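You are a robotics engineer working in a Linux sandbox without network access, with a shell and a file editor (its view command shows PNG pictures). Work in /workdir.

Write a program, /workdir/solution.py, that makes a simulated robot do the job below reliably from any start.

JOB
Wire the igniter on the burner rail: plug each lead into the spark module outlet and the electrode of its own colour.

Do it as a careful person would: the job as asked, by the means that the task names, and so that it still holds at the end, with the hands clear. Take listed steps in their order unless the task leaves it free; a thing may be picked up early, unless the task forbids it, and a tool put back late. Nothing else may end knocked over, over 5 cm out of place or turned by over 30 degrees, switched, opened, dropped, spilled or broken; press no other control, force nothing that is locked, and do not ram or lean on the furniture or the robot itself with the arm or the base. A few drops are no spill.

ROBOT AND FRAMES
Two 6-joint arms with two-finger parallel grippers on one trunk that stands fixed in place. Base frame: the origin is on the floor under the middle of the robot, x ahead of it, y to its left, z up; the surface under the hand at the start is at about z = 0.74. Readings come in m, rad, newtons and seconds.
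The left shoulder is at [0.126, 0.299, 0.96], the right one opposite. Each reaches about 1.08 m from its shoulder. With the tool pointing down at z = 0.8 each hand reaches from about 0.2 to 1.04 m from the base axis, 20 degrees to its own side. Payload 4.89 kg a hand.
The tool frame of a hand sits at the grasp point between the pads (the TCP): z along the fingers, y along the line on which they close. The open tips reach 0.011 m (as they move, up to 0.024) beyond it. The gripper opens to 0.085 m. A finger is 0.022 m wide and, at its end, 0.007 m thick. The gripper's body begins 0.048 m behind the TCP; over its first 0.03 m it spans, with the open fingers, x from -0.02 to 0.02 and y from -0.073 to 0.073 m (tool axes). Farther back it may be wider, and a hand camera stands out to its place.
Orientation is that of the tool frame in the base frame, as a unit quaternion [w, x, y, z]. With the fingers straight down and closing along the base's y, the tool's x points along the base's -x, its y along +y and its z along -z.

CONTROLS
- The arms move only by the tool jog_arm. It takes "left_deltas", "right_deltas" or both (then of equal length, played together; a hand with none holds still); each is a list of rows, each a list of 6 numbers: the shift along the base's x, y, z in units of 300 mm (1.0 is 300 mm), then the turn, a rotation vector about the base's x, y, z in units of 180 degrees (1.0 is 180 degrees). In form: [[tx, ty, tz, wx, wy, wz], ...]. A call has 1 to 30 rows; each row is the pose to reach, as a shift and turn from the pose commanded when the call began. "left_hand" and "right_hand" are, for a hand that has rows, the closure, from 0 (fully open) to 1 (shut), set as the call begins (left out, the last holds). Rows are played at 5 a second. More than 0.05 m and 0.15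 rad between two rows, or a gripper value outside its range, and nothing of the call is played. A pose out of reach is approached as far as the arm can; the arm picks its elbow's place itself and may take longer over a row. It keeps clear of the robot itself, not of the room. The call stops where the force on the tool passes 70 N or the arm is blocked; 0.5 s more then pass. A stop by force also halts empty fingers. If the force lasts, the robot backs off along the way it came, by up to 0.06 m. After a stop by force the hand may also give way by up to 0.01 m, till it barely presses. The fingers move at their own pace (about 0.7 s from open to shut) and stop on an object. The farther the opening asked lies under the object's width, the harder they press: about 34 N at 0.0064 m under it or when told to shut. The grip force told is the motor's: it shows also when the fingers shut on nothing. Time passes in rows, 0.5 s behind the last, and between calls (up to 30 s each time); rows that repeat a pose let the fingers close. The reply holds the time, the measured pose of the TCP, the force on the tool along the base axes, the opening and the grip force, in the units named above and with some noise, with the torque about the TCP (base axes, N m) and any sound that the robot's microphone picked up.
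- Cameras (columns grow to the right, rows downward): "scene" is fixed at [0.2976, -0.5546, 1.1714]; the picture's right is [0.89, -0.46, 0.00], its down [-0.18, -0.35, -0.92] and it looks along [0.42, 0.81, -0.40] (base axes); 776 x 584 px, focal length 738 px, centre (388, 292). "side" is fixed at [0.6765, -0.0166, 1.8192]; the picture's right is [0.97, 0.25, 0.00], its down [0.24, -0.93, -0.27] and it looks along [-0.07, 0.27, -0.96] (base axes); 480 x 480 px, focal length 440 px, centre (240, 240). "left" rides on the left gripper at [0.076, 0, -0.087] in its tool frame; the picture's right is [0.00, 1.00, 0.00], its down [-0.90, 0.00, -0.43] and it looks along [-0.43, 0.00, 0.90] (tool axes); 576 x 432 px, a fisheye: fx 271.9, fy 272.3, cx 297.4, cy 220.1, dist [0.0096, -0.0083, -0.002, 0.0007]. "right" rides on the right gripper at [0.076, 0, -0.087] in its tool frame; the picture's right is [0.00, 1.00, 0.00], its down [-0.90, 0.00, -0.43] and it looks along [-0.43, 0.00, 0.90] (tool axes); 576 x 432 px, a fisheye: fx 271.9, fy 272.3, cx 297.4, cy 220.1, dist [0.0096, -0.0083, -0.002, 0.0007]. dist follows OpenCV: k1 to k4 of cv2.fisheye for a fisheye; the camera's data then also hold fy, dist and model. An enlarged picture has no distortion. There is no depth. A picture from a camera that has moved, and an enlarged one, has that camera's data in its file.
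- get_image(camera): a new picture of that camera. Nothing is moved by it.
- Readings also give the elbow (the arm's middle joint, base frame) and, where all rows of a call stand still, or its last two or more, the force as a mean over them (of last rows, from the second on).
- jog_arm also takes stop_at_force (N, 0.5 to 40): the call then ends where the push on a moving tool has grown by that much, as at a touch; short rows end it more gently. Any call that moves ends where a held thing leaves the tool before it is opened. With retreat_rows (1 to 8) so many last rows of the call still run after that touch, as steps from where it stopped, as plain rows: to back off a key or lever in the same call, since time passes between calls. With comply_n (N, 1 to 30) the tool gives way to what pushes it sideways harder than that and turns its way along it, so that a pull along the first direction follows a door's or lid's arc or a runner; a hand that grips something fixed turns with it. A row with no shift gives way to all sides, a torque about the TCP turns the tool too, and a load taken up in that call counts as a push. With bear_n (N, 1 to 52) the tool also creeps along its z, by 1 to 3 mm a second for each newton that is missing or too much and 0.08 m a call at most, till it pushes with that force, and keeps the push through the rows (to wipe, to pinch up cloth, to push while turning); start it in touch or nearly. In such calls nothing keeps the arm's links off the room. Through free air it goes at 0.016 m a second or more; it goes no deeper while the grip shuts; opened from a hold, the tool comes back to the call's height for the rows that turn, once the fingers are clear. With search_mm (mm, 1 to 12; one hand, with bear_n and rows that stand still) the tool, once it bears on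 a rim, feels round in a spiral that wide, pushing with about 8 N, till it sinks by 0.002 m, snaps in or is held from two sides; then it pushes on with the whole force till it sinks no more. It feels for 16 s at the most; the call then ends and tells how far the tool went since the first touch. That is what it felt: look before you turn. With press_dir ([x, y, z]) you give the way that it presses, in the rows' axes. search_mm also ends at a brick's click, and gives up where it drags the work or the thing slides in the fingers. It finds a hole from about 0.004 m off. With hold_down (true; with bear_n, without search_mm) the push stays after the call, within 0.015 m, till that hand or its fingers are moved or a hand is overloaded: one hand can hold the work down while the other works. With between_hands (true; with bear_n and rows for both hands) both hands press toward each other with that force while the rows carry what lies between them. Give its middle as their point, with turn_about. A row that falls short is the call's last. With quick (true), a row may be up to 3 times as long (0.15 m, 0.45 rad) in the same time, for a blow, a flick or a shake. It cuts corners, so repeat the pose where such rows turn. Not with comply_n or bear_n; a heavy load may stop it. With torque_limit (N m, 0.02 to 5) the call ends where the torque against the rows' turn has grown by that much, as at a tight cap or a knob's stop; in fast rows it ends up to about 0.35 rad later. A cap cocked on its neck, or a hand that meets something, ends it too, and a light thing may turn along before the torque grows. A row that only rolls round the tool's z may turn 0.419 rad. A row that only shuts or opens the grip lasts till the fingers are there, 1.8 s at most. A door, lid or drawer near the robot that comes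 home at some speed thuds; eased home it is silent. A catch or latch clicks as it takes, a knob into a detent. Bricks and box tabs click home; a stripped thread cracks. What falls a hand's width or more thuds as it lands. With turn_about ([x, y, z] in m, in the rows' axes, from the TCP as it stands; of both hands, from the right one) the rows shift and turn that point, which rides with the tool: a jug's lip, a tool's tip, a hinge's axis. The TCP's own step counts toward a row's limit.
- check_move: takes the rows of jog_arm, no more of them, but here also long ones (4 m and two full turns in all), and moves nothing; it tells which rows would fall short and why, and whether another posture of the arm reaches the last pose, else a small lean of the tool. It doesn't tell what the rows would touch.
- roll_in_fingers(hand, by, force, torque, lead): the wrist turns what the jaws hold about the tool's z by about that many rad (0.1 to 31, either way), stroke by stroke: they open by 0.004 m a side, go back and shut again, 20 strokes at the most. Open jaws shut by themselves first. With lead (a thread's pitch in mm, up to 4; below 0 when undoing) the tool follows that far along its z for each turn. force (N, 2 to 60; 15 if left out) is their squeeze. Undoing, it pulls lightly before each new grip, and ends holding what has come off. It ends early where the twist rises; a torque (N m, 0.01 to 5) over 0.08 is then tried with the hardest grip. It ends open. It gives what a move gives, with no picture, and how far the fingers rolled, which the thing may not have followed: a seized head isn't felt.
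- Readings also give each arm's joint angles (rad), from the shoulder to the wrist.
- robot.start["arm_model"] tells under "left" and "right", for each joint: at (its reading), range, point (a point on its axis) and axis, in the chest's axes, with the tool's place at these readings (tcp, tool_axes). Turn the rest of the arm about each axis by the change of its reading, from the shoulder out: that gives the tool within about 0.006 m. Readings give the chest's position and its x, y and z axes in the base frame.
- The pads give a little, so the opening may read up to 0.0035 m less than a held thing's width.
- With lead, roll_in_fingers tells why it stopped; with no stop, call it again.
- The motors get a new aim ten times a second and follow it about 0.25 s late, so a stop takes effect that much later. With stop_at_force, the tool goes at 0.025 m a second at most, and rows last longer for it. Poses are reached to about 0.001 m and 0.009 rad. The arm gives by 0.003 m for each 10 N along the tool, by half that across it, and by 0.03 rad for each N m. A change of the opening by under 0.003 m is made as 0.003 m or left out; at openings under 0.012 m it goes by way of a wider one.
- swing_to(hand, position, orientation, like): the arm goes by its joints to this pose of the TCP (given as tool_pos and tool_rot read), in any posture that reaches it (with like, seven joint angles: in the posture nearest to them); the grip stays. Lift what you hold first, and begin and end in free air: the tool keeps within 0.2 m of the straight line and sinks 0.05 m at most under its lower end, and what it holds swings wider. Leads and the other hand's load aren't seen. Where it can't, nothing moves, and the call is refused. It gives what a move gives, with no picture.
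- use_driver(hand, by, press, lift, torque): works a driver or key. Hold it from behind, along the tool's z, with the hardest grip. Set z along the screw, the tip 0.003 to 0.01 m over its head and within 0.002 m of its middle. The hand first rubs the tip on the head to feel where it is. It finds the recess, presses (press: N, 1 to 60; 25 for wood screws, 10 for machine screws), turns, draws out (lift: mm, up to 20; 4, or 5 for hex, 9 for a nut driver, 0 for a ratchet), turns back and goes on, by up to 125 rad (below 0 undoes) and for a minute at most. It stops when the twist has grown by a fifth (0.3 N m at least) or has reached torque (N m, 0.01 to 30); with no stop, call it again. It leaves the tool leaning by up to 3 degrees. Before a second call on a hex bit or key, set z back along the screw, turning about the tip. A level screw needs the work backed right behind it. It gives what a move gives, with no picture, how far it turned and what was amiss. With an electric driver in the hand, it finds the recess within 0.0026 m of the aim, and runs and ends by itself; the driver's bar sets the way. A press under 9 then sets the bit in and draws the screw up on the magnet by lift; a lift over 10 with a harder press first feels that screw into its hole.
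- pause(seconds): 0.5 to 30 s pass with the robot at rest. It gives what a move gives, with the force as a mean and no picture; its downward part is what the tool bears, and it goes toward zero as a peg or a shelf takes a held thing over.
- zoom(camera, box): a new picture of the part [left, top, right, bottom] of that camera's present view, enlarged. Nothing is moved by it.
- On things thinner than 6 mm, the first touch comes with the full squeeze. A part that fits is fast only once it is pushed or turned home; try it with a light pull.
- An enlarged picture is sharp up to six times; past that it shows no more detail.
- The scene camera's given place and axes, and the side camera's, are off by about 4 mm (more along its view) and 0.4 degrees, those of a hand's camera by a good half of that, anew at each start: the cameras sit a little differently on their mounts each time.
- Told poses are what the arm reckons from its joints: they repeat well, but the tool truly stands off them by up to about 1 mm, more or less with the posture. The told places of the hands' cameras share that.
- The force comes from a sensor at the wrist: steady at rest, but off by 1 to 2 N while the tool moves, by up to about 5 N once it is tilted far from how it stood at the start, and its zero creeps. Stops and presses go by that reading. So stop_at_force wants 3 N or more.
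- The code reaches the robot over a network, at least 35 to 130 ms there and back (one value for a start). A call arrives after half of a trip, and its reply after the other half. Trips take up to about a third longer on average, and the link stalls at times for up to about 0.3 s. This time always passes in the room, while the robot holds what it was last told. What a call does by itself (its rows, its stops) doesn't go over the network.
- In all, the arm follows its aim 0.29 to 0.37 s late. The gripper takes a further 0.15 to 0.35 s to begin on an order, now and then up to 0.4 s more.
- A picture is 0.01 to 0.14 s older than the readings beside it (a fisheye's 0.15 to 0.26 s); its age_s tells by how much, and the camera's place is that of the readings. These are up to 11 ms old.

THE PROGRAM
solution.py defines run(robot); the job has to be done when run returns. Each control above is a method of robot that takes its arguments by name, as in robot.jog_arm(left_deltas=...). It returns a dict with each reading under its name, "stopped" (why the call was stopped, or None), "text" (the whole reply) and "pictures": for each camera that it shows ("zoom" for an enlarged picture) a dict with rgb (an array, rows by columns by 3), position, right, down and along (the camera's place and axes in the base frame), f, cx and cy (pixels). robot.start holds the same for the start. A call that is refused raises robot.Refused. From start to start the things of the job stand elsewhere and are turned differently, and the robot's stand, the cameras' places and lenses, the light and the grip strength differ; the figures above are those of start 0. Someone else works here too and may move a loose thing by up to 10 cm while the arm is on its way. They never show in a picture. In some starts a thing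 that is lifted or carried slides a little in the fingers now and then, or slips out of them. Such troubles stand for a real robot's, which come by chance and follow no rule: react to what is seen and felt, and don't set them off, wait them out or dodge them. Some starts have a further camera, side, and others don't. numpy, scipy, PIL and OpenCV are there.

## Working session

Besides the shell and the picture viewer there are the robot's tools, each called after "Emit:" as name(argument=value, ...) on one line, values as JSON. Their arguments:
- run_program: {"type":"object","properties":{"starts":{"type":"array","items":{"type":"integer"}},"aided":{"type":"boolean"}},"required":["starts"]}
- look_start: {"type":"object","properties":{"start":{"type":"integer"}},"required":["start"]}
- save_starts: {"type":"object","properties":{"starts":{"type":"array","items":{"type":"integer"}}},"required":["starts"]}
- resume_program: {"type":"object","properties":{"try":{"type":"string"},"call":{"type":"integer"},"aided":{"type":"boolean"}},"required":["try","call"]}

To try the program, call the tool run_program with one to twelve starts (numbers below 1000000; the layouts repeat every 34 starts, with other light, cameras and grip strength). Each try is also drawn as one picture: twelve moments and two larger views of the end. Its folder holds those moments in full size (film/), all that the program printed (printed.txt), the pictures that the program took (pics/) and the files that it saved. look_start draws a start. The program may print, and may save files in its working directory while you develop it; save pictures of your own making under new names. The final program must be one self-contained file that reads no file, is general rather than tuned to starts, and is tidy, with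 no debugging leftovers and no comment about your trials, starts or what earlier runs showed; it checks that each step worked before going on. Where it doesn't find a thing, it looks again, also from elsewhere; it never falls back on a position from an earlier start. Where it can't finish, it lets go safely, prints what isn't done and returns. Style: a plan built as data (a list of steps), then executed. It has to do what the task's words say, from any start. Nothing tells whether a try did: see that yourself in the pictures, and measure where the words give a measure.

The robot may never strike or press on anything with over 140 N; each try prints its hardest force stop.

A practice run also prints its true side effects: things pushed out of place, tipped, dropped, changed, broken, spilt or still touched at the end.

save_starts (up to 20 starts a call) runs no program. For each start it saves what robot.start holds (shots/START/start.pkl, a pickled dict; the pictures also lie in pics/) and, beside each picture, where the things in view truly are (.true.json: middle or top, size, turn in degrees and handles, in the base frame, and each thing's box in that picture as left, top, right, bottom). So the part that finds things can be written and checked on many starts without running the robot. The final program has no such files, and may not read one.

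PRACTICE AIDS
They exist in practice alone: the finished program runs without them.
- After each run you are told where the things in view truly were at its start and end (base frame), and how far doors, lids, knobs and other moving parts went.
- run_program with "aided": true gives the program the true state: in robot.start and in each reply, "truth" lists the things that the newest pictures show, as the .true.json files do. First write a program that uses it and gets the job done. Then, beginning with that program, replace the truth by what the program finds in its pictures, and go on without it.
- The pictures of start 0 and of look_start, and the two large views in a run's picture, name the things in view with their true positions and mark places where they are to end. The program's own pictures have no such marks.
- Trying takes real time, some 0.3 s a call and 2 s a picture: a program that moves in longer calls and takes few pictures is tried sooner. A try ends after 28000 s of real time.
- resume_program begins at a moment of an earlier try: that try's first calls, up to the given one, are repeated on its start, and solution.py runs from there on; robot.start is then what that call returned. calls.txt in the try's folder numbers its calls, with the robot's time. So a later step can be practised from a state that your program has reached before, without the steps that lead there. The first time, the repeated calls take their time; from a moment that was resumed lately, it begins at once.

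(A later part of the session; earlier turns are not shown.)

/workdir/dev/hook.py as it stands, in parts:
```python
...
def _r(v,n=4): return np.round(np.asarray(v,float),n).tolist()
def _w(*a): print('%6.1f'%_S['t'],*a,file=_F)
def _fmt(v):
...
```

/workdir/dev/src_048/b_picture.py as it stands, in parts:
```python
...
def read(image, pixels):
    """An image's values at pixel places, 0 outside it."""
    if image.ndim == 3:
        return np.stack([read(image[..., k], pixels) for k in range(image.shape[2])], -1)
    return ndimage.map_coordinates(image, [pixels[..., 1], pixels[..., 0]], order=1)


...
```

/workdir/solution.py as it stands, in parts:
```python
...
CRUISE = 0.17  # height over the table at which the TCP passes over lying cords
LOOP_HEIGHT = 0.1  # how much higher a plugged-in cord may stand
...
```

```bash
cd /workdir && cat src/g_job.py
```

```text
# ---------------------------------------------------------------- the job

class Job:
    def __init__(self, robot):
        self.robot = robot
        self.arm = Arm(robot, "left")
        self.eye = Eye(self.arm)
        self.bench = Bench()
        self.order = list(COLOURS)
        self.held, self.source = None, None
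        self.tried, self.blocked, self.doubted, self.reach = [], [], set(), CORD_REACH

    # -------- moving and looking

    def reaches(self, pose):
        joints = self.arm.joints_at(pose)
        return joints is not None and self.bench.within_walls(joints)

    def ease(self, goal, guard=8, rest=0):
        """Go slowly to a pose, and no farther once something holds the hand back."""
        if not self.arm.move(goal, guard=guard, rest=rest):
            raise Trouble(self.arm.reply["stopped"])

    def rise(self):
        """Go up into the free air. Where a cord hangs on the hand, give it slack and draw the fingers out."""
        arm, bench = self.arm, self.bench
        for swerve in (0.0, 1.2, -1.2, 0.0):
            top = bench.over_cords(arm.pose)
            if top.position[2] < arm.pose.position[2] + 0.01 or arm.move(top, guard=6):
                return
            inward = sum((bench.socket(name) - top.position for name in bench.seated), np.zeros(3)) * [1, 1, 0]
            arm.move(arm.pose.shifted(0.05 * yawed(swerve) @ unit(inward) - 0.03 * UP), guard=6)
            arm.move(arm.pose.shifted(-0.05 * arm.pose.axes[:, 2]), guard=6)
        raise Trouble("a cord holds the hand back")

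    def way_over(self, goal):
        """Rise, and return the way through the free air that ends at a pose or over it."""
        self.rise()
        end = self.bench.over_cords(self.arm.unwound(goal))
        return [self.bench.over_cords(pose) for pose in self.arm.pose.way_to(end, 0.035)]

    def travel(self, goal, opening=None):
        way = self.way_over(goal)
        if not self.arm.follow(way + way[-1].way_to(self.arm.unwound(goal)), opening, rest=2):
            raise Trouble(self.arm.reply["stopped"])

    def look(self, target, distance, ways):
        """Aim the camera at a point in the first of the ways (yaw, pitch, aside) that is in reach."""
        for way in ways:
            pose = self.eye.viewpoint(np.asarray(target), distance, *way)
            if self.reaches(pose):
                return self.travel(pose)
        raise Trouble("no view of the place is in reach")

    def overview(self, spot, distance, pitch=-0.1):
        self.look(spot, distance, product((0.0, 0.5, -0.5), pitch + np.array([0.0, 0.25, 0.5])))
        picture = self.eye.whole()
        self.bench.note_furniture(picture)
        return picture

    def rail_views(self, ways):
        """Enlarged pictures of the sockets, each with the tool's axes."""
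        rail, views = self.bench.rail, []
        middle = rail.sockets.mean(0)
        for yaw, pitch in ways:
            self.look(middle, 0.25, [(rail.yaw + yaw, pitch * share) for share in (1, 0.6, 0.2, -0.3)])
            views.append((self.eye.close(middle, 0.14), self.arm.measured[1]))
        return views

    # -------- taking stock

    def park(self):
        idle = Arm(self.robot, "right")
        if not idle.move(Pose(PARKING, 0.0, 0.0)):
            raise Trouble("the right hand did not get out of the way")

    def survey_rail(self):
        """Find the sockets and their colours, and with them how the camera truly sits on the hand."""
        bench, z = self.bench, self.bench.height + SOCKET_HEIGHT
        votes, hint = max((find_rail(Picture(data), z) for data in self.robot.start["pictures"].values()),
                          key=lambda found: found[0])
        spots = [hint.origin] * bool(votes > 4) + [(x, y, z) for x in (0.7, 0.55) for y in (0.3, 0.55, 0.05)]
        for spot, pitch in product(spots, (-0.1, 0.35, -0.55)):
            with suppress(Trouble):
                votes, rail = find_rail(self.overview(spot, 0.4, pitch), z)
                if votes < 5.5:
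                    continue
                bench.rail = rail
                views = self.rail_views([(0.0, -0.5), (1.4, 0.35), (0.0, 0.7), (-1.4, 0.35)])
                colours = socket_colours([picture for picture, _ in views], rail)
                views = [(picture, axes, find_holes(picture, rail, colours, 0.009)) for picture, axes in views]
                if len(colours) == len(SOCKETS) and min(len(holes) for _, _, holes in views) >= 3:
                    rail, error, misses = fit_rail_and_mount(views, rail)
                    if np.percentile(misses, 80) < 0.001:
                        bench.rail, bench.colours, self.eye.error = rail, colours, error
                        return
        raise Trouble("the burner rail was not found")

    def survey_leads(self):
        """Look to both sides of the rail, and put the leads in order: side by side, the inner one first."""
        bench = self.bench
        for side in (-0.3, 0.3):
            with suppress(Trouble):
                self.look_for_plugs(bench.rail.to_base((-0.03, side, -0.04)))

        def rank(colour):
            places = [plug.middle for plug in bench.loose[colour]] or [bench.rail.origin]
            aside = (np.mean(places, axis=0) - bench.rail.origin) @ heading(bench.rail.yaw + np.pi / 2)
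            return aside <= 0, abs(aside)

        self.order.sort(key=rank)

    def look_for_plugs(self, spot):
        """Take an overview, and note the plugs that show clearly in it."""
        picture = self.overview(spot, 0.34)
        seen = {colour: [plug for score, plug in self.bench.loose_plugs(picture, colour) if score > 0.89]
                for colour in COLOURS}
        self.bench.loose.update({colour: plugs for colour, plugs in seen.items() if plugs})
        return picture, [plug for plugs in seen.values() for plug in plugs]

    def review(self):
        """See whether the rail still stands where it did, and what is in its sockets."""
        bench = self.bench
        picture = self.overview(bench.rail.origin, 0.4)
        votes, rail = find_rail(picture, bench.rail.origin[2])
        if votes > 3.5 and socket_colours([picture], rail) == bench.colours \
                and np.linalg.norm(rail.sockets - bench.rail.sockets, axis=1).max() > 0.014:
            bench.rail = rail
        pictures = [picture for picture, _ in self.rail_views([(0.7, 0.6), (-0.7, 0.6), (0.0, 0.6)])]
        for picture in pictures:
            holes = find_holes(picture, bench.rail, bench.open_sockets, 0.012)
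            if len(holes) > 1:
                bench.rail = shifted_rail(picture, bench.rail, holes)
        lifts = {name: height_in_socket(pictures, name[0], bench.socket(name)) for name in bench.colours}
        bench.seated = {name for name in bench.seated if lifts[name] == 0}
        bench.standing = {name: Plug(bench.socket(name) + lifts[name] * UP, UP)
                          for name in bench.open_sockets if lifts[name] is not None}

    # -------- taking a plug

    def tried_at(self, point):
        """The grasps that were already tried near a point for the present socket."""
        return [grasp for place, grasp in self.tried if np.linalg.norm(place - point) < 0.02]

    def out_of_reach(self, plug):
        return any(np.linalg.norm(place - plug.middle) < 0.03 for place in self.blocked)

    def locate(self, name):
        """Find the loose plug nearest to a socket. Returns it, a picture from its side and the other plugs."""
        bench, colour, socket = self.bench, name[0], self.bench.socket(name)

        def rank(found):
            score, plug = found
            setbacks = len(self.tried_at(plug.middle)) + 5 * self.out_of_reach(plug)
            return 4 * max(0.9 - score, 0) + np.linalg.norm(plug.middle - socket) + 0.1 * setbacks

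        spots = sorted((plug.middle - socket for plug in bench.loose[colour]), key=np.linalg.norm)[:1]
        spots = [socket + spot * min(1, 0.33 / np.linalg.norm(spot)) for spot in spots]
        spots += [bench.rail.to_base((x, y, -0.04)) for x in (-0.07, 0.1) for y in (0.0, 0.28, -0.28)]
        for lenient, spot in product((False, True), spots):
            with suppress(Trouble):
                picture, plugs = self.look_for_plugs(spot)
                for _, rough in sorted(bench.loose_plugs(picture, colour, on_sockets=lenient), key=rank)[:3]:
                    first = self.eye.close(rough.middle, 0.05)
                    score, plug = plug_on_ray(first, colour, unit(rough.middle - first.position), bench.height)
                    plug, (share,) = fit_plug([first], colour, plug)
                    if score + share > (1.15 if lenient else 1.55):
                        others = [other for other in plugs if np.linalg.norm(other.middle - rough.middle) > 0.005]
                        return *self.measure(colour, plug, first), others
        raise Stuck("no loose plug of this colour was found")

    def measure(self, colour, rough, first):
        """A plug's true pose, from a first picture and a second one from the plug's side."""
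        ray = unit(rough.middle - first.position)
        aside = -0.55 if ray @ heading(rough.yaw + np.pi / 2) > 0 else 0.55
        self.look(rough.middle, 0.29, [(yaw, pitch, side) for yaw in (rough.yaw, 0.0) for pitch in (-0.1, 0.2)
                                       for side in (aside, -aside)])
        second = self.eye.close(rough.middle, 0.055)
        middles = along_ray(first, ray, self.bench.height + np.arange(0.005, 0.085, 0.003))
        score, plug = best_plug([first, second], colour, middles, range(-20, 91, 10))
        plug, shares = fit_plug([first, second], colour, plug)
        if score < 0.6 or shares.min() < 0.35:
            raise Trouble("the plug did not show clearly")
        return plug, second

    def goes_in(self, held, name, yaw, room=0.0):
        """Whether a plug held like this can be pushed into its socket at that yaw."""
        home = placing(held, self.bench.socket(name), yaw, np.pi / 2)
        pressing = Pose(home.position - 0.012 * UP, yaw, home.pitch + 0.09)  # the arm gives under the push
        return 0.4 < home.pitch < PUSH_PITCH and self.bench.obstacles().clearance([home], OPENINGS[1]) > room \
            and self.reaches(pressing) and self.reaches(home.shifted((HOVER + PIN_LENGTH) * UP))

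    def way_in(self, held, name):
        """The straightest yaw at which a plug held like this goes in, or None."""
        return next((yaw for yaw in self.bench.rail.yaw + np.array(SIDE_TURNS) if self.goes_in(held, name, yaw)), None)

    def choose_grasp(self, plug, name, others):
        """The best grasp that has room, or None; one that also lets the plug go in comes first."""
        fits = cache(lambda lean: self.way_in(nominal_hold(lean), name) is not None)
        yaws = [plug.yaw + d for d in (0.0, 0.17, -0.17)] + [self.bench.rail.yaw + d for d in SIDE_TURNS]
        obstacles, failed, options = self.bench.obstacles(others), self.tried_at(plug.middle), []
        for yaw, lean, depth, opening in product(yaws, LEANS, GRASP_DEPTHS, OPENINGS):
            grasp, skew = Grasp(yaw, lean, depth, opening), abs(plug.axis @ heading(yaw + np.pi / 2))
            pose = grasp.pose(plug)
            if skew < 0.18 and -0.95 < pose.pitch < 1.3 and (room := obstacles.clearance([pose], opening)) > 0:
                cost = 3 * abs(lean - 0.82) + 5 * skew + 500 * (GRASP_DEPTHS[0] - depth) + 100 * (OPENINGS[0] - opening)
                cost += 10 * (depth < FIRM_BITE or not fits(lean)) + 0.8 * (room < TOUCH)
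                cost += 3 * sum(abs(lean - old.lean) < 0.2 and opening == old.opening for old in failed)
                options.append((cost, grasp))
        for _, grasp in sorted(options, key=lambda option: option[0]):
            if all(self.reaches(grasp.pose(plug).shifted(lift * UP)) for lift in (0.0, CRUISE)):
                return grasp
        return None

    def take(self, name):
        """Take a plug for a socket. False if it could only be taken by its cord."""
        colour = name[0]
        if name in self.bench.standing:
            plug, side, others = self.bench.standing.pop(name), None, []
        else:
            plug, side, others = self.locate(name)
        grasp = self.choose_grasp(plug, name, others)
        if grasp is None or len(self.tried_at(plug.middle)) > 2:
            self.take_cord(colour, plug, others)
            return False
        self.travel(grasp.pose(plug).shifted(0.06 * UP), grasp.opening)
        if side is not None:
            last = self.eye.close(plug.middle, 0.04)
            if likeness(last, colour, plug.front, plug.axis) < 0.4:
                self.tried.append((plug.middle, grasp))
                raise Trouble("the plug has moved")
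            plug, _ = fit_plug([side, last], colour, plug, doubt=(0.002, 0.05))
            grasp = self.choose_grasp(plug, name, others) or grasp
        self.pinch(plug, grasp, 2 * BODY_RADIUS)
        self.bench.loose[colour] = [other for other in self.bench.loose[colour] if other in others]
        return True

    def take_cord(self, colour, plug, others):
        """Take the cord of a plug that the fingers cannot get at, as near to the plug as there is room."""
        bench, pictures, options = self.bench, [], []
        for pitches, aside in (((-0.1, 0.2, 0.6), -0.45), ((-0.1, 0.2, 0.6), 0.45), ((0.45, -0.55), 0.0)):
            self.look(plug.middle + 0.08 * heading(plug.yaw), 0.28, product((plug.yaw, 0.0), pitches, [aside]))
            pictures.append(self.eye.close(plug.at(0.05), 0.11))
        obstacles, sleeve = bench.obstacles(others + [plug], floors=False), plug.at(SLEEVE[-1][0])
        pieces = cord_pieces(pictures, colour, plug.middle, bench.height)
        for (point, way), (depth, room) in product(pieces, CORD_GRASPS):
            yaw, length = np.arctan2(way[1], way[0]), np.linalg.norm(point - sleeve)
            piece = Plug(point - (PAD + 0.004) * heading(yaw), heading(yaw))
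            grasp = Grasp(yaw, 0.0, min(depth, point[2] - bench.height + TOUCH), OPENINGS[1])
            pose = grasp.pose(piece)
            if length > PAD and abs(way[2]) < 0.85 and not self.tried_at(piece.middle) \
                    and all(np.linalg.norm(end + 0.036 * UP - point) > length for end in bench.fast_ends(colour)) \
                    and not crowded(pictures, colour, pose.position + JAWS @ pose.axes.T) \
                    and obstacles.clearance([pose], grasp.opening) > room:
                options.append((length - 8 * depth, length, piece, grasp))
        for _, length, piece, grasp in sorted(options, key=lambda option: option[0]):
            if self.reaches(grasp.pose(piece)):
                self.travel(grasp.pose(piece).shifted(0.06 * UP), grasp.opening)
                self.pinch(piece, grasp, 2 * CORD_RADIUS)
                self.held.front = self.held.at(-0.025 - min(length, 0.05))
                bench.loose[colour] = []
                return
        again = self.out_of_reach(plug)
        self.blocked.append(plug.middle)
        raise (Stuck if again else Trouble)("the fingers can get neither at the plug nor at its cord")

    def pinch(self, plug, grasp, width):
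        """Come down on a thing of that width, shut the fingers on it and lift it a little."""
        arm, pose = self.arm, grasp.pose(plug)
        self.tried.append((plug.middle, grasp))
        arm.move(pose.shifted(0.05 * UP), grasp.opening)
        arm.move(pose, guard=4, step=0.01)
        if bite(arm.pose.to_tool(plug)) < width / 2 - 0.004:
            raise Trouble("the fingers met something above the plug")
        arm.grip(0.0)
        if not width - 0.0025 < (gap := arm.gap) < width + 0.0015:
            arm.grip(grasp.opening)
            raise Trouble(f"the fingers shut to {gap:.4f} m, not to {width} m")
        self.held, self.source = between_pads(arm.pose.to_tool(plug)), arm.pose
        arm.move(arm.pose.shifted((PIN_LENGTH + 0.002) * UP))

    def check_hold(self, colour):
        """See how the plug sits in the fingers now."""
        if self.arm.gap < BODY_RADIUS:
            raise Trouble("the plug has slipped out")
        pose = self.arm.pose
        plug = pose.to_base(self.held)
        picture = self.eye.close(plug.at(0.014), 0.032)
        fronts = plug.at(np.arange(-0.014, 0.0141, 0.001))[:, None] + np.outer((0, -0.0015, 0.0015), pose.axes[:, 1])
        scores = likeness(picture, colour, fronts, plug.axis)
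        plug = Plug(fronts[scores > scores.max() - 0.03].mean(0), plug.axis)
        seen, (share,) = fit_plug([picture], colour, plug, held=True, doubt=(0.003, 0.1))
        if share < 0.4:
            raise Trouble("the plug does not sit well in the fingers")
        # One picture tells the plug's distance less well than the grasp does.
        ray = unit(seen.middle - picture.position)
        self.held = pose.to_tool(Plug(seen.front - 0.6 * ray * (ray @ (seen.middle - plug.middle)), seen.axis))

    def carry(self, goal):
        """Lift the held plug, turn it on the first part of the way and bring it level to a pose."""
        start, goal = self.arm.pose, self.arm.unwound(goal)
        obstacles, towards = self.bench.obstacles(), (goal.position - start.position) * [1, 1, 0]
        for lift in (0.035, 0.065, 0.095):
            lifted = start.shifted(lift * UP + 0.06 * towards)
            turned = goal.shifted(-0.7 * towards).at_height(max(goal.position[2] + 0.01, lifted.position[2]))
            if obstacles.clearance(lifted.way_to(turned, 0.01), 2 * BODY_RADIUS) > 0.02:
                break
        self.ease(lifted)
        self.ease(turned)
        self.ease(goal, rest=2)

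    # -------- plugging in

    def aim(self, name):
        """The socket's place, checked against the holes that show from here."""
        bench = self.bench
        picture = self.eye.close(bench.socket(name), 0.08)
        holes = find_holes(picture, bench.rail, bench.open_sockets, 0.006)
        if holes:
            return shifted_rail(picture, bench.rail, holes).sockets[bench.colours[name]]
        if name not in self.doubted and len(socket_colours([picture], bench.rail).items() & bench.colours.items()) < 2:
            self.doubted.add(name)
            raise Misfit("the socket does not show where it was")
        return bench.socket(name)

    def plug_in(self, name):
        """Bring the held plug over its socket and push it in. False if it is held wrongly for that."""
        colour, arm = name[0], self.arm
        yaw = self.way_in(self.held, name)
        if yaw is None or bite(self.held) < FIRM_BITE:
            return False
        self.carry(placing(self.held, self.bench.socket(name) + (HOVER + PIN_LENGTH) * UP, yaw, np.pi / 2))
        socket = self.aim(name)
        for search in (4, 8):
            self.check_hold(colour)
            if not self.goes_in(self.held, name, yaw, room=-0.002):
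                yaw = self.way_in(self.held, name)
            if yaw is None or bite(self.held) < 0.7 * FIRM_BITE:
                return False
            ready = placing(self.held, socket + (PIN_LENGTH + 0.004) * UP, yaw, np.pi / 2)
            self.ease(ready.at_height(max(arm.pose.position[2], ready.position[2])))
            arm.move(ready, guard=5, step=0.02)
            if self.push_in(ready, search):
                self.bench.seated.add(name)
                self.let_go(OPENINGS[1], 0.03 * UP - 0.09 * arm.pose.axes[:, 2])
                return True
            arm.move(ready.shifted(0.016 * UP), rest=2, step=0.005)
            if arm.gap < BODY_RADIUS:
                break
        raise Misfit("the plug would not snap in")

    def push_in(self, ready, search):
        """Feel for the hole from a pose just over it, and push the plug in. Tells whether it snapped home."""
        arm = self.arm

        def pin_in(depth):
            return arm.gap > BODY_RADIUS and ready.position[2] - arm.pose.position[2] > depth

        snapped = arm.press(25, search_mm=search)
        if snapped or pin_in(0.013):
            snapped |= self.push_home(ready)
        if not snapped and pin_in(0.009) and arm.press(34):
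            self.push_home(ready)
            return True
        return snapped

    def push_home(self, ready):
        """A cocked plug jams short of its seat: grip it anew and straight, and press until it sinks no more."""
        arm, snapped = self.arm, False
        pose = Pose(arm.pose.position + 0.002 * UP, ready.yaw, ready.pitch)
        for _ in range(2):
            arm.grip(OPENINGS[1])
            arm.move(pose)
            arm.grip(0.0)
            before = arm.measured[0][2]
            snapped |= arm.press(25)
            if before - arm.measured[0][2] < 0.0015:
                break
        return snapped

    # -------- putting right

    def let_go(self, opening, retreat):
        self.arm.grip(opening)
        self.held = None
        self.ease(self.arm.pose.shifted(retreat), guard=6, rest=2)
        self.arm.trust_readings()

    def resting_places(self, colour):
        """Places (spot, yaw) for the held plug, its cord towards the lead's other end; near and roomy ones first."""
        bench, ends, options = self.bench, self.bench.fast_ends(colour), []
        leads = [Plug(plug.at(s), plug.axis) for plugs in bench.loose.values() for plug in plugs
                 for s in np.arange(0, 0.16, 0.03)]
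        obstacles = bench.obstacles(leads, floors=False)
        level = TRAY_FLOOR + BODY_RADIUS - SOCKET_HEIGHT
        spots = grid(np.arange(-0.22, 0.21, 0.02), np.arange(-0.4, 0.41, 0.02), [level])
        margin = EDGE_MARGIN * (1 if self.arm.gap > BODY_RADIUS else 2)  # a plug that is held by its cord swings
        for spot in bench.on_table(bench.rail.to_base(spots.reshape(-1, 3)), margin):
            far = np.linalg.norm(spot - self.source.position)
            x, y, _ = ends[0] - spot if ends else heading(np.clip(wrapped(self.source.yaw), -1, 1))
            yaw, span = np.arctan2(y, x), np.hypot(x, y) if ends else far
            room = obstacles.distance(spot + np.outer((-0.02, 0.0, 0.02, 0.04), heading(yaw))).min() - 0.015
            if (span > 0.12 or not ends) and span < self.reach and room > 0:
                room = min(room, obstacles.clearance(regrasps(spot, yaw), OPENINGS[0]), 0.012)
                remote = abs((spot - bench.rail.origin) @ heading(bench.rail.yaw)) > 0.11
                cost = 14 * far - 600 * room + 60 * max(span - EASY_REACH, 0) + 3 * (remote + len(self.tried_at(spot)))
                options.append((cost, spot, yaw))
        return [option[1:] for option in sorted(options, key=lambda option: option[0])]

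    def resting_pose(self, colour):
        """The pose that lays the held plug where it can be taken well: level, or else tilted."""
        obstacles, places = self.bench.obstacles(), self.resting_places(colour)
        for lean, (spot, yaw), rise in product(np.radians((45, 30)), places, (0.0, 0.6 * lean_of(self.held))):
            pose = placing(self.held, spot + abs(rise) * PIN_LENGTH * 2 * UP, yaw, rise)
            if obstacles.clearance([pose.shifted(0.004 * UP)], WIDE) > 0 and self.reaches(pose) \
                    and self.reaches(placing(nominal_hold(lean), spot, yaw, 0.0)):
                return pose
        raise Trouble("there is no room to lay the plug down")

    def lay_down(self, colour):
        """Lay the held plug at a good place, else back where it was, else right under the hand."""
        arm, arrived = self.arm, False
        with suppress(Trouble):
            arrived = arm.follow(self.way_over(self.resting_pose(colour)), guard=8)
            self.reach -= 0.0 if arrived else 0.03
        if not arrived:
            with suppress(Trouble):
                arm.follow(self.way_over(self.source), guard=8)
        arm.move(arm.pose.at_height(self.bench.height + 0.01), guard=4, step=0.02)
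        self.bench.loose[colour] = [arm.pose.to_base(self.held)]
        self.let_go(WIDE if arrived else OPENINGS[0], 0.05 * UP)

    def recover(self, colour):
        """Get the hand empty and free after something has gone wrong."""
        if self.held is not None and self.arm.gap > CORD_RADIUS / 2:
            self.lay_down(colour)
        elif self.held is not None:
            self.bench.loose[colour] = [self.arm.pose.to_base(self.held)]
            self.let_go(OPENINGS[0], 0.01 * UP)

    # -------- the plan's steps

    def connect(self, colour, row):
        """Take a plug and push it home; where that fails, put things right and try again."""
        name, self.tried, self.blocked, self.reach = (colour, row), [], [], CORD_REACH
        for _ in range(ATTEMPTS):
            if name in self.bench.seated or self.arm.reply["clock"] > TIME_LIMIT:
                return
            try:
                if not (self.take(name) and self.plug_in(name)):
                    self.lay_down(colour)
            except (Trouble, self.robot.Refused) as trouble:
                print(f"{colour} {row}: {trouble}")
                if isinstance(trouble, Stuck):
                    return
                with suppress(Trouble):
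                    self.recover(colour)
                    if isinstance(trouble, Misfit):
                        self.review()

    def wire(self, number, row):
        """Plug the lead that has this place in the order into its socket in a row."""
        self.connect(self.order[number], row)

    def mend(self):
        """See that every plug stands right down in its socket, and plug in again what does not."""
        for _ in range(3):
            self.review()
            if not self.bench.open_sockets:
                return
            for name in sorted(self.bench.open_sockets, reverse=True):
                self.connect(*name)

    def withdraw(self):
        self.travel(Pose(np.array([0.45, 0.35, self.bench.height + 0.3]), 0.0, 0.0))


PLAN = ([(Job.park,), (Job.survey_rail,), (Job.survey_leads,)]
        + [(Job.wire, number, row) for number in range(len(COLOURS)) for row in ROWS]
        + [(Job.mend,)])


def run(robot):
    job = Job(robot)
    try:
        for step, *arguments in PLAN:
            step(job, *arguments)
    except (Trouble, robot.Refused) as trouble:
        print(f"Stopped early: {trouble}")
    with suppress(Trouble, robot.Refused):
        job.withdraw()
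    missing = [f"{colour} {row}" for colour, row in product(COLOURS, ROWS) if (colour, row) not in job.bench.seated]
    print("Not plugged in: " + ", ".join(missing) if missing else "All four leads are plugged in at both ends.")
```

```bash
cd /workdir && cat src/a_head.py src/f_bench.py
```

```text
"""Wire the igniter: plug each lead into the outlet and the electrode of its colour.

The left hand does the work and looks with its own camera. A lying plug is taken with the
fingers leaning back over its cord, so that a quarter turn of the wrist stands it on its pin.
"""
from contextlib import suppress
from dataclasses import dataclass
from functools import cache, cached_property
from itertools import permutations, product

import cv2
import numpy as np
from scipy import ndimage
from scipy.optimize import least_squares
from scipy.spatial.transform import Rotation

COLOURS = ("red", "green", "blue", "yellow")
UP = np.array([0.0, 0.0, 1.0])
TABLE_HEIGHT = 0.74

# The rail in its own axes: x from the outlets to the burners, z up from the sockets' mouths.
SOCKET_HEIGHT = 0.0525
SOCKETS = np.array([[-0.065, 0.034 * k, 0.0] for k in (-1.5, -0.5, 0.5, 1.5)]
                   + [[0.007, 0.076 * k, 0.0] for k in (-1.5, -0.5, 0.5, 1.5)])
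ROWS = {"outlet": (0, 1, 2, 3), "electrode": (4, 5, 6, 7)}
HOLE_RADIUS = 0.003
RAIL_PARTS = ([((0.0, 0.0, -0.0445), (0.2, 0.31, 0.016)), ((-0.07, 0.0, -0.02), (0.046, 0.142, 0.04))]
              + [((x, y, -0.02), (width, width, 0.04)) for x, width in ((0.007, 0.02), (0.06, 0.05))
                 for y in SOCKETS[4:, 1]])
TRAY_SIZE, TRAY_RIM, TRAY_WALL, TRAY_FLOOR = (0.24, 0.27), 0.014, 0.004, 0.004

# A plug's outline as (distance behind the body's front face, radius) for its three parts.
PIN_LENGTH, BODY_LENGTH, BODY_RADIUS, CORD_RADIUS = 0.014, 0.027, 0.0065, 0.0018
PIN = ((-0.014, 0.0008), (-0.0125, 0.0018), (0.0, 0.0018))
BODY = ((0.0, 0.0052), (0.0011, 0.0065), (0.026, 0.0065), (0.028, 0.0035))
SLEEVE = ((0.028, 0.0035), (0.036, 0.00255))
COLOURED = 0.29

# The gripper: its pads' half width, and how far their tips reach past the TCP when nearly shut.
FULL_OPENING, PAD, FINGERTIP = 0.085, 0.011, 0.0237
WIDE, OPENINGS = 0.04, (0.03, 0.022)
GRASP_DEPTHS = (0.007, 0.006, 0.005, 0.0035)
FIRM_BITE = 0.004  # least depth of a grasp that can push a plug home
CORD_GRASPS = ((0.008, 0.002), (0.005, 0.001), (0.003, 0.0))  # depth and room, from the surest on
LEANS = np.radians((45, 50, 40, 35, 30, 25, 20, 10, 0, -15, -30))
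SIDE_TURNS = (0.0, 0.35, -0.35, 0.7, -0.7, 1.05, -1.05)
PUSH_PITCH = 1.18  # greatest pitch at which the camera stays off the table while a plug is pushed in

CRUISE = 0.17  # height over the table at which the TCP passes over lying cords
LOOP_HEIGHT = 0.1  # how much higher a plugged-in cord may stand
HOVER = 0.06  # height of a carried pin over the sockets
GIVE = 0.00033  # the least that the arm gives for each newton of a press
TOUCH = 0.001  # how far into a floor the fingertips may aim, as they stop at a touch
WALL_MARGIN, EDGE_MARGIN = 0.04, 0.06
EASY_REACH, CORD_REACH = 0.25, 0.3  # how far a plug is laid from its lead's other end: with ease, at most
ATTEMPTS, TIME_LIMIT = 7, 2400.0
PARKING = np.array([0.33, -0.42, 1.33])


def unit(v):
    return v / np.maximum(np.linalg.norm(v, axis=-1, keepdims=True), 1e-12)


def turn(vector):
    return Rotation.from_rotvec(vector).as_matrix()


def yawed(angle):
    return turn([0.0, 0.0, angle])


def heading(angle):
    return np.array([np.cos(angle), np.sin(angle), 0.0])


def wrapped(angle):
    return (angle + np.pi) % (2 * np.pi) - np.pi


def grid(*axes):
    return np.stack(np.meshgrid(*axes, indexing="ij"), -1)




# ---------------------------------------------------------------- what stands where, and how the hand fits in

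JAWS = grid(*[np.linspace(-PAD, PAD, 12)] * 2, np.linspace(0.0, FINGERTIP, 12))  # points between the pads


@cache
def hand_spheres(opening):
    """Spheres (x, y, z, radius in the tool's axes) that cover the gripper, its camera and its shutting tips."""
    h = opening / 2
    half = [(x, y, FINGERTIP - 0.0015, 0.0015) for x in (-0.0095, -0.003, 0.003, 0.0095)
            for y in np.arange(h + 0.006, BODY_RADIUS, -0.0045)]
    half += [(x, h + 0.0065, z, 0.007) for x in (-0.0045, 0.0045) for z in (0.012, 0.002, -0.008)]
    half += [(x, h + 0.011, -0.021, 0.012) for x in (-0.008, 0.008)]
    half += [(0, h + 0.024, -0.027, 0.012), (0, h + 0.032, -0.047, 0.014), (0, 0.052, -0.07, 0.02),
             (0, 0.015, -0.045, 0.022), (0, 0.02, -0.075, 0.028)]
    middle = [(0, 0, -0.105, 0.043), (0, 0, -0.145, 0.043), (0, 0, -0.19, 0.052), (0, 0, -0.242, 0.068),
              (0.082, 0, -0.099, 0.027), (0.055, 0, -0.11, 0.018)]
    return np.r_[half, np.multiply(half, (1, -1, 1, 1)), middle]


class Obstacles:
    """Boxes, each given as (middle, yaw, size)."""

    def __init__(self, boxes):
        self.middles, yaws, self.sizes = (np.array(column) for column in zip(*boxes))
        self.axes = turn(yaws[:, None] * UP)

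    def distance(self, points):
        local = np.einsum("pbi,bij->pbj", points[:, None] - self.middles, self.axes)
        beyond = np.abs(local) - self.sizes / 2
        return (np.linalg.norm(np.maximum(beyond, 0), axis=-1) + np.minimum(beyond.max(-1), 0)).min(1)

    def clearance(self, poses, opening):
        spheres = hand_spheres(opening)
        return min((self.distance(pose.position + spheres[:, :3] @ pose.axes.T) - spheres[:, 3]).min()
                   for pose in poses)


class Bench:
    """All that is known of the things on the table."""

    def __init__(self):
        self.rail, self.table, self.colours, self.trays = None, None, {}, []
        self.seated, self.standing = set(), {}
        self.loose = {colour: [] for colour in COLOURS}

    @property
    def height(self):
        return TABLE_HEIGHT if self.rail is None else self.rail.origin[2] - SOCKET_HEIGHT

    def socket(self, name):
        return self.rail.sockets[self.colours[name]]

    def fast_ends(self, colour):
        return [self.socket(name) for name in self.seated if name[0] == colour]

    @property
    def open_sockets(self):
        return {name: index for name, index in self.colours.items() if name not in self.seated}

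    def over_cords(self, pose):
        """A pose, lifted where need be into the free air, which is higher over a rail with plugs in it."""
        level = self.height + CRUISE
        if self.seated:
            level += np.interp(np.linalg.norm((pose.position - self.rail.origin)[:2]), (0.15, 0.3), (LOOP_HEIGHT, 0))
        return pose.at_height(max(level, pose.position[2]))

    def note_furniture(self, picture):
        seen = find_table(picture, self.height)
        if seen is not None:
            both = seen if self.table is None else np.r_[seen, self.table]
            self.table = np.array([both.min(0), both.max(0)])
            for tray in find_trays(picture, self.height, self.table):
                self.trays = [old for old in self.trays if np.linalg.norm(old.middle - tray.middle) > 0.2] + [tray]

    def loose_plugs(self, picture, colour, on_sockets=False):
        """What looks like a loose plug of a colour, as (likeness, rough pose).

        A socket's coloured cap looks much the same, so open sockets are left out unless asked for.
        """
        taken = [end + s * UP for end in self.fast_ends(colour) for s in (0, 0.015, 0.03)]
        taken += [self.socket(name) for name in self.open_sockets if name[0] == colour and not on_sockets]
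        found = [plug_on_ray(picture, colour, ray, self.height) for ray in plug_patches(picture, colour, self.height)
                 if all(np.linalg.norm(np.cross(point - picture.position, ray)) > 0.013 for point in taken)]
        return [(score, plug) for score, plug in found if score > 0.55]

    def obstacles(self, others=(), floors=True):
        """The rail with its plugs, the trays' rims and other plugs; with floors, also what these lie on."""
        parts = RAIL_PARTS + [(SOCKETS[self.colours[name]] + 0.021 * UP, (0.013, 0.013, 0.042)) for name in self.seated]
        boxes = [(self.rail.to_base(middle), self.rail.yaw, size) for middle, size in parts]
        for tray, side in product(self.trays, np.r_[np.eye(2), -np.eye(2)]):
            middle = tray.middle + yawed(tray.yaw)[:, :2] @ (side * (tray.size - TRAY_WALL) / 2)
            boxes.append((middle, tray.yaw, (*np.where(side, TRAY_WALL, tray.size) + 0.005, 2 * TRAY_RIM)))
        boxes += [(plug.middle, plug.yaw, (BODY_LENGTH, 2 * BODY_RADIUS, 2 * BODY_RADIUS)) for plug in others]
        if floors:
            boxes.append(((0.0, 0.0, self.height - 0.5 - TOUCH), 0.0, (4.0, 4.0, 1.0)))
            boxes += [(tray.middle - TOUCH * UP, tray.yaw, (*tray.size, 2 * TRAY_FLOOR)) for tray in self.trays]
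        return Obstacles(boxes)

    def on_table(self, points, margin):
        """Those of the points that lie by a margin within the table's edges."""
        if self.table is None:
            return points
        return points[np.all((points[:, :2] > self.table[0] + margin) & (points[:, :2] < self.table[1] - margin), 1)]

    def within_walls(self, joints):
        """Walls may stand at the table's far edge and at its sides, so the wrist keeps within them."""
        if self.table is None:
            return True
        (_, right), (far, left) = self.table
        x, y, _ = joints[3:].T
        return x.max() < far - WALL_MARGIN and right + WALL_MARGIN < y.min() and y.max() < left - WALL_MARGIN


@dataclass(frozen=True)
class Grasp:
    """A way to take a plug: the fingers lean back over its cord and reach by depth past its axis."""
    yaw: float
    lean: float
    depth: float
    opening: float

    def pose(self, plug):
        rise = np.arctan2(plug.axis[2], plug.axis @ heading(self.yaw))
        across = np.cos(rise) * UP - np.sin(rise) * heading(self.yaw)
        tips = plug.at(0.004 + PAD * np.cos(self.lean)) + across * (PAD * abs(np.sin(self.lean)) - self.depth)
        pose = Pose(tips, self.yaw, rise - self.lean)
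        return pose.shifted(-FINGERTIP * pose.axes[:, 2])


def between_pads(plug):
    """A plug in the tool's axes, once the shutting pads have centred it and set it straight."""
    return Plug(plug.front * [1, 0, 1], unit(plug.axis * [1, 0, 1]))


def lean_of(held):
    return np.arctan2(-held.axis[2], -held.axis[0])


def placing(held, point, yaw, rise):
    """The pose that puts a held plug's front at a point, with its axis at that rise."""
    pose = Pose(point, yaw, rise - lean_of(held))
    return pose.shifted(-pose.axes @ held.front)


def bite(held):
    """How far the pads reach past the axis of a held plug."""
    across = unit(np.cross(held.axis, (0.0, -1.0, 0.0)))
    return abs(across[0]) * PAD + across[2] * FINGERTIP - across @ held.front


def nominal_hold(lean):
    plug = Plug(np.zeros(3), heading(0.0))
    return Grasp(0.0, lean, GRASP_DEPTHS[1], 0.0).pose(plug).to_tool(plug)


def regrasps(spot, yaw):
    """The poses that take a plug well after it was laid down, also if its cord has swung it round a little."""
    return [placing(nominal_hold(LEANS[0]), spot, yaw + swing, 0.0) for swing in (0.0, -0.35, 0.35)]
```

```bash
cd /workdir && ls runs/050_start933 && cat runs/050_start933/printed.txt | cut -c1-250 && sed -n '238,260p' runs/050_start933/calls.txt | cut -c1-400; cat build.sh; cat dev/hook.py
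```

```text
calls.txt
film
film.png
pics
printed.txt
solution.py
green electrode: row 1 steps farther than a row can; nothing moved
green electrode: row 1 steps farther than a row can; nothing moved
green electrode: row 1 steps farther than a row can; nothing moved
green electrode: row 1 steps farther than a row can; nothing moved
green electrode: row 1 steps farther than a row can; nothing moved
green electrode: row 1 steps farther than a row can; nothing moved
green electrode: row 1 steps farther than a row can; nothing moved
Stopped early: row 1 steps farther than a row can; nothing moved
Not plugged in: green electrode
238 511.3 s jog_arm
239 513.1 s jog_arm
240 516.0 s jog_arm
241 517.0 s jog_arm
242 517.9 s jog_arm
243 519.2 s jog_arm
244 524.7 s jog_arm
245 526.6 s jog_arm
246 527.6 s jog_arm
247 528.6 s jog_arm
248 529.7 s jog_arm
249 530.7 s jog_arm
250 531.8 s jog_arm
251 532.8 s jog_arm
252 533.8 s jog_arm
253 534.9 s jog_arm
#!/bin/sh
cd /workdir
if [ "$1" = final ]; then cat src/*.py > solution.py; else cat src/*.py dev/hook.py > solution.py; fi
python -m py_compile solution.py && wc -l solution.py


# ======== development logging (not part of the final program)
import pickle as _pk, time as _tm
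_CAP=2000; _DEV={}
_F=open('dbg.txt','w',buffering=1); _PICS=[]; _S={'t':0.0,'truth':None,'tag':''}
def _r(v,n=4): return np.round(np.asarray(v,float),n).tolist()
def _w(*a): print('%6.1f'%_S['t'],*a,file=_F)
def _fmt(v):
    if isinstance(v,Plug): return 'Plug(c=%s yaw=%.0f rise=%.1f)'%(_r(v.at(0.011)),np.degrees(v.yaw),np.degrees(np.arcsin(np.clip(v.axis[2],-1,1))))
    if isinstance(v,Pose): return 'Pose(%s %.0f %.0f)'%(_r(v.position),np.degrees(v.yaw),np.degrees(v.pitch))
    if isinstance(v,Grasp): return 'Grasp(yaw=%.0f lean=%.0f d=%.4f o=%.3f)'%(np.degrees(v.yaw),np.degrees(v.lean),v.depth,v.opening)
    if isinstance(v,Picture): return 'pic%d'%getattr(v,'n',-1)
    if isinstance(v,Rail): return 'Rail(%s %.1f)'%(_r(v.origin),np.degrees(v.yaw))
    if isinstance(v,(list,tuple)): return '['+', '.join(map(_fmt,v))+']' if len(v)<9 else '[..%d]'%len(v)
    if isinstance(v,dict): return '{'+', '.join('%s:%s'%(k,_fmt(x)) for k,x in v.items())+'}'
    if isinstance(v,np.ndarray): return str(_r(v)) if v.size<7 else 'arr(med %.4f max %.4f)'%(np.median(v),v.max())
    if isinstance(v,(float,np.floating)): return '%.3f'%v
    return str(v)
def _things():
    t=_S['truth']; return [] if t is None else t['things'] if isinstance(t,dict) else t
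def _near(col,pl):
    T=[t for t in _things() if t['name']==col+' plug']
    if not T: return ''
    t=min(T,key=lambda t:np.linalg.norm(t['centre']-pl.middle)); return 'ERR %s rise_true %s'%(_r((pl.at(0.011)-t['centre'])*1000,1),90-t['tilt'])
class _Robot:
    def __init__(s,robot): s._r=robot; s.start=robot.start; s.Refused=robot.Refused
    def __getattr__(s,name):
        def call(**k):
            r=getattr(s._r,name)(**k); _S['n']=_S.get('n',0)+1
            if r.get('clock') is not None: _S['t']=r['clock']
            if _S['t']>_CAP: raise SystemError('development time limit')
            if r.get('pictures') and r.get('truth') is not None: _S['truth']=r['truth']
            if name=='jog_arm':
                x=[l for l in r['text'].split('\n') if not l.startswith(('left_','right_','chest','clock','left joints'))]
                if x or 'stop_at_force' in k or 'left_hand' in k or 'bear_n' in k or _S['tag'].startswith('push_home'): _w('    jog#%d'%_S['n'],r['left_tool_pos'],'F',r['left_ft_force'],'gap',r['left_finger_gap'],r['left_grasp_force'],{a:b for a,b in k.items() if a in('stop_at_force','bear_n')},' | '.join(x).replace('stopped in row','STOP row').replace('the force on the tool changed by as much as was asked','force').replace('the left tool went since the first touch','sank').split('; the commanded')[0][:250])
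            return r
        return call
def _wrap(owner,name,quiet=False,pre=False):
    f=getattr(owner,name) if not isinstance(owner,dict) else owner[name]
    def g(*a,**k):
        args=[x for x in a if not isinstance(x,(Job,Bench,Eye,Arm))]
        if pre: _S['tag']=name+' '+' '.join(_fmt(x) for x in args if isinstance(x,(str,tuple)))[:22]; _w('>',name,_fmt(args),'call',_S.get('n',0))
        try: out=f(*a,**k)
        except Trouble as e: _w('  !',name,'TROUBLE',e); raise
        if not quiet: _w('  ',name,_fmt(args[:2])[:70] if not pre else '','->',_fmt(out),_near(a[1],out[0]) if name=='fit_plug' else '')
        return out
    if isinstance(owner,dict): owner[name]=g
    else: setattr(owner,name,g)
for _n in ('fit_plug','shifted_rail'): _wrap(globals(),_n)
for _n in ('connect','take','measure','check_hold','aim','plug_in','lay_down','recover','review','take_cord','pinch','let_go','push_home','overview','rail_views'):
    if hasattr(Job,_n): _wrap(Job,_n,quiet=_n not in('aim','plug_in'),pre=True)
_wrap(Job,'choose_grasp'); _wrap(Job,'resting_pose'); _wrap(globals(),'height_in_socket'); _wrap(globals(),'cord_pieces')
_ch=Job.check_hold
def _check(self,c):
    h=self.held; _ch(self,c); g=self.held
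    _w('   hold bite %.1f -> %.1f lean %.0f -> %.0f along %.1f'%(1000*bite(h),1000*bite(g),np.degrees(np.arctan2(-h.axis[2],-h.axis[0])),np.degrees(np.arctan2(-g.axis[2],-g.axis[0])),1000*(g.front-h.front)@h.axis))
Job.check_hold=_check
_cg=Job.choose_grasp
def _choose(self,plug,name,others):
    if name in _DEV.get('cord',()) and not self.tried: return None
    return _cg(self,plug,name,others)
Job.choose_grasp=_choose
_ca=Job.carry; _RNG=[None]
def _carry(self,goal):
    if _RNG[0] is None: _RNG[0]=np.random.default_rng(int(self.robot.start['pictures']['left']['rgb'].sum())%100000)
    if _RNG[0].random()<_DEV.get('drop',0):
        ease=self.ease; n=[0]; k=_RNG[0].choice([2,3,3]); share=_RNG[0].random()
        def e2(g,**kw):
            n[0]+=1
            if n[0]==k:
                ease(self.arm.pose.blend(g,share)); _w('  ! DEV DROP'); self.arm.grip(0.04); self.arm.move(self.arm.pose.shifted(0.04*UP-0.03*self.arm.pose.axes[:,2])); self.arm.grip(0.0); raise Trouble('dev drop')
            ease(g,**kw)
        self.ease=e2
        try: _ca(self,goal)
        finally: del self.ease
    else: _ca(self,goal)
Job.carry=_carry
_pi=Job.plug_in
def _plug(self,name):
    if name in _DEV.get('lay',()): _DEV['lay'].discard(name); return False
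    return _pi(self,name)
Job.plug_in=_plug
_fm=fit_rail_and_mount
def fit_rail_and_mount(v,r):
    o=_fm(v,r); _w('   mount',[len(x[2]) for x in v],_fmt(o),[(t['centre'],t['yaw']) for t in _things() if t['name']=='burner rail']); return o
_fr=find_rail
def find_rail(*a):
    o=_fr(*a); _w('   find_rail',_fmt(o)); return o
_fh=find_holes
def find_holes(*a):
    o=_fh(*a); _w('   holes',list(o)); return o
_bp=best_plug
def best_plug(*a):
    o=_bp(*a)
    if a[0][0].dist is None: _w('   best_plug',_fmt(o))
    return o
_lk=likeness
def likeness(p,c,f,*a,**k):
    o=_lk(p,c,f,*a,**k)
    if np.ndim(o)==0: _w('   likeness',_fmt(p),c,'%.2f'%o)
    return o
_dv=Eye.develop
def _develop(self,data):
    p=_dv(self,data); p.n=len(_PICS)
    d=dict(data); d['rgb']=cv2.imencode('.png',data['rgb'])[1]
    _PICS.append(dict(tag=_S['tag'],pic=d,truth=_things(),tool=self.arm.measured,gap=self.arm.gap,white=self.white,error=self.error,t=_S['t'],held=None if _S['job'].held is None else (_S['job'].held.front,_S['job'].held.axis),rail=None if _S['job'].bench.rail is None else (_S['job'].bench.rail.origin,_S['job'].bench.rail.yaw),seated=set(_S['job'].bench.seated),colours=dict(_S['job'].bench.colours)))
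    return p
Eye.develop=_develop
_ji=Job.__init__
def _init(self,robot): _S['job']=self; _ji(self,robot)
Job.__init__=_init
_run=run
def run(robot):
    try: _run(_Robot(robot))
    finally:
        b=_S['job'].bench; _w('END table',_fmt(b.table),'trays',[(_r(t.middle),round(np.degrees(t.yaw))) for t in b.trays],'order',_S['job'].order,'sockets',{k:_r(b.socket(k)) for k in b.colours})
        _pk.dump(_PICS,open('log.pkl','wb'))
```

```bash
cd /workdir && python - <<'E'
p='dev/hook.py'
s=open(p).read()
s=s.replace("""            r=getattr(s._r,name)(**k); _S['n']=_S.get('n',0)+1
""","""            try: r=getattr(s._r,name)(**k)
            except s.Refused as e:
                d=np.array(k.get('left_deltas',[[0]*6]),float); st=np.diff(np.r_[np.zeros((1,6)),d],axis=0)
                _w('  ! REFUSED',e,'steps m',_r(0.3*np.linalg.norm(st[:,:3],axis=1)[:6]),'rad',_r(np.pi*np.linalg.norm(st[:,3:],axis=1)[:6]),'row1',_r(0.3*d[0,:3]),'pose',_fmt(_S['job'].arm.pose)); raise
            _S['n']=_S.get('n',0)+1
""")
open(p,'w').write(s)
E
./build.sh
```

```text
1475 solution.py
```

Emit:
run_program(starts=[933], aided=false)

```text
start 933: the program ran to its end; ended at 628 s after 290 calls; force stops 0; side effects: none; picture: runs/051_start933/film.png
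truly, at the start (base frame, m): yellow igniter lead middle [0.833, 0.785, 0.746]; yellow plug middle [0.735, 0.834, 0.75], turned -104.0 degrees; yellow plug middle [0.723, 0.788, 0.75], turned -104.0 degrees; blue igniter lead middle [0.804, 0.673, 0.746]; blue plug middle [0.707, 0.722, 0.75], turned -104.0 degrees; blue plug middle [0.695, 0.675, 0.75], turned -104.0 degrees; red igniter lead middle [0.826, 0.114, 0.746]; red plug middle [0.717, 0.121, 0.75], turned -81.0 degrees; red plug middle [0.725, 0.074, 0.75], turned -81.0 degrees; green igniter lead middle [0.844, 0.0, 0.746]; green plug middle [0.735, 0.007, 0.75], turned -81.0 degrees; green plug middle [0.743, -0.041, 0.75], turned -81.0 degrees; second lead tray middle [0.803, 0.052, 0.747], turned -81.0 degrees; burner rail middle [0.679, 0.386, 0.766], turned -95.0 degrees
truly, at the end (base frame, m): yellow igniter lead middle [0.705, 0.361, 0.82]; yellow plug middle [0.689, 0.423, 0.803], turned -100.0 degrees; yellow plug middle [0.61, 0.34, 0.803], turned -95.0 degrees; blue igniter lead middle [0.646, 0.281, 0.805]; blue plug middle [0.677, 0.271, 0.803], turned -122.0 degrees; blue plug middle [0.613, 0.374, 0.803], turned -97.0 degrees; red igniter lead middle [0.704, 0.43, 0.833]; red plug middle [0.616, 0.408, 0.803], turned -86.0 degrees; red plug middle [0.695, 0.499, 0.803], turned -87.0 degrees; green igniter lead middle [0.706, 0.422, 0.857]; green plug middle [0.619, 0.442, 0.803], turned -97.0 degrees; green plug middle [0.684, 0.347, 0.803], turned -24.0 degrees; burner rail middle [0.679, 0.386, 0.766], turned -95.0 degrees
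All four leads are plugged in at both ends.
```

```bash
cd /workdir && cat src/*.py > solution.py && cat >> solution.py <<'E'


def run(robot):
    s = robot.start
    print({k: v for k, v in s.items() if k.startswith('left') or k in ('stopped', 'text', 'clock')})
    print(list(s))
    r = robot.pause(seconds=0.5)
    print(r['text'])
    p = np.array(r['left_tool_pos'])
    level = 0.74 + CRUISE + np.interp(np.linalg.norm(p[:2] - [0.679, 0.386]), (0.15, 0.3), (LOOP_HEIGHT, 0))
    print('level', level, 'below by', level - p[2])
    d = max(level - p[2], 0)
    n = int(d / 0.04) + 1
    r = robot.jog_arm(left_deltas=[[0, 0, d * k / n / 0.3, 0, 0, 0] for k in range(1, n + 1)], stop_at_force=6)
    print(r['text'])
    r = robot.pause(seconds=0.5)
    print(r['text'])
E
grep -n "class Rail" -A22 src/c_rail.py; ls runs/050_start933/pics | tail -8; ls runs/050_start933/film
```

```text
4:class Rail:
5-    origin: np.ndarray
6-    yaw: float
7-
8-    def to_base(self, points):
9-        return self.origin + np.asarray(points) @ yawed(self.yaw).T
10-
11-    @property
12-    def sockets(self):
13-        return self.to_base(SOCKETS)
14-
15-
16-def find_rail(picture, z):
17-    """How many sockets' coloured patches fit the rail's pattern, and the rail's rough pose."""
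18-    step = 0.0015
19-    points = ground(z, step)
20-    pixels = picture.project(points)
21-    patches = []
22-    for colour in COLOURS:
23-        mask = ndimage.binary_fill_holes(read(picture.strength(colour), pixels) > 0.22)
24-        mask = cv2.morphologyEx(mask.astype(np.uint8), cv2.MORPH_OPEN, np.ones((5, 5), np.uint8))
25-        _, _, stats, middles = cv2.connectedComponentsWithStats(mask)
26-        for (_, _, width, height, area), (column, row) in zip(stats[1:], middles[1:]):
256_zoom.json
256_zoom.png
259_zoom.json
259_zoom.png
271_zoom.json
271_zoom.png
272_zoom.json
272_zoom.png
00_0s.png
01_31s.png
02_53s.png
03_82s.png
04_113s.png
05_145s.png
06_184s.png
07_244s.png
08_302s.png
09_357s.png
10_450s.png
11_535s.png
```

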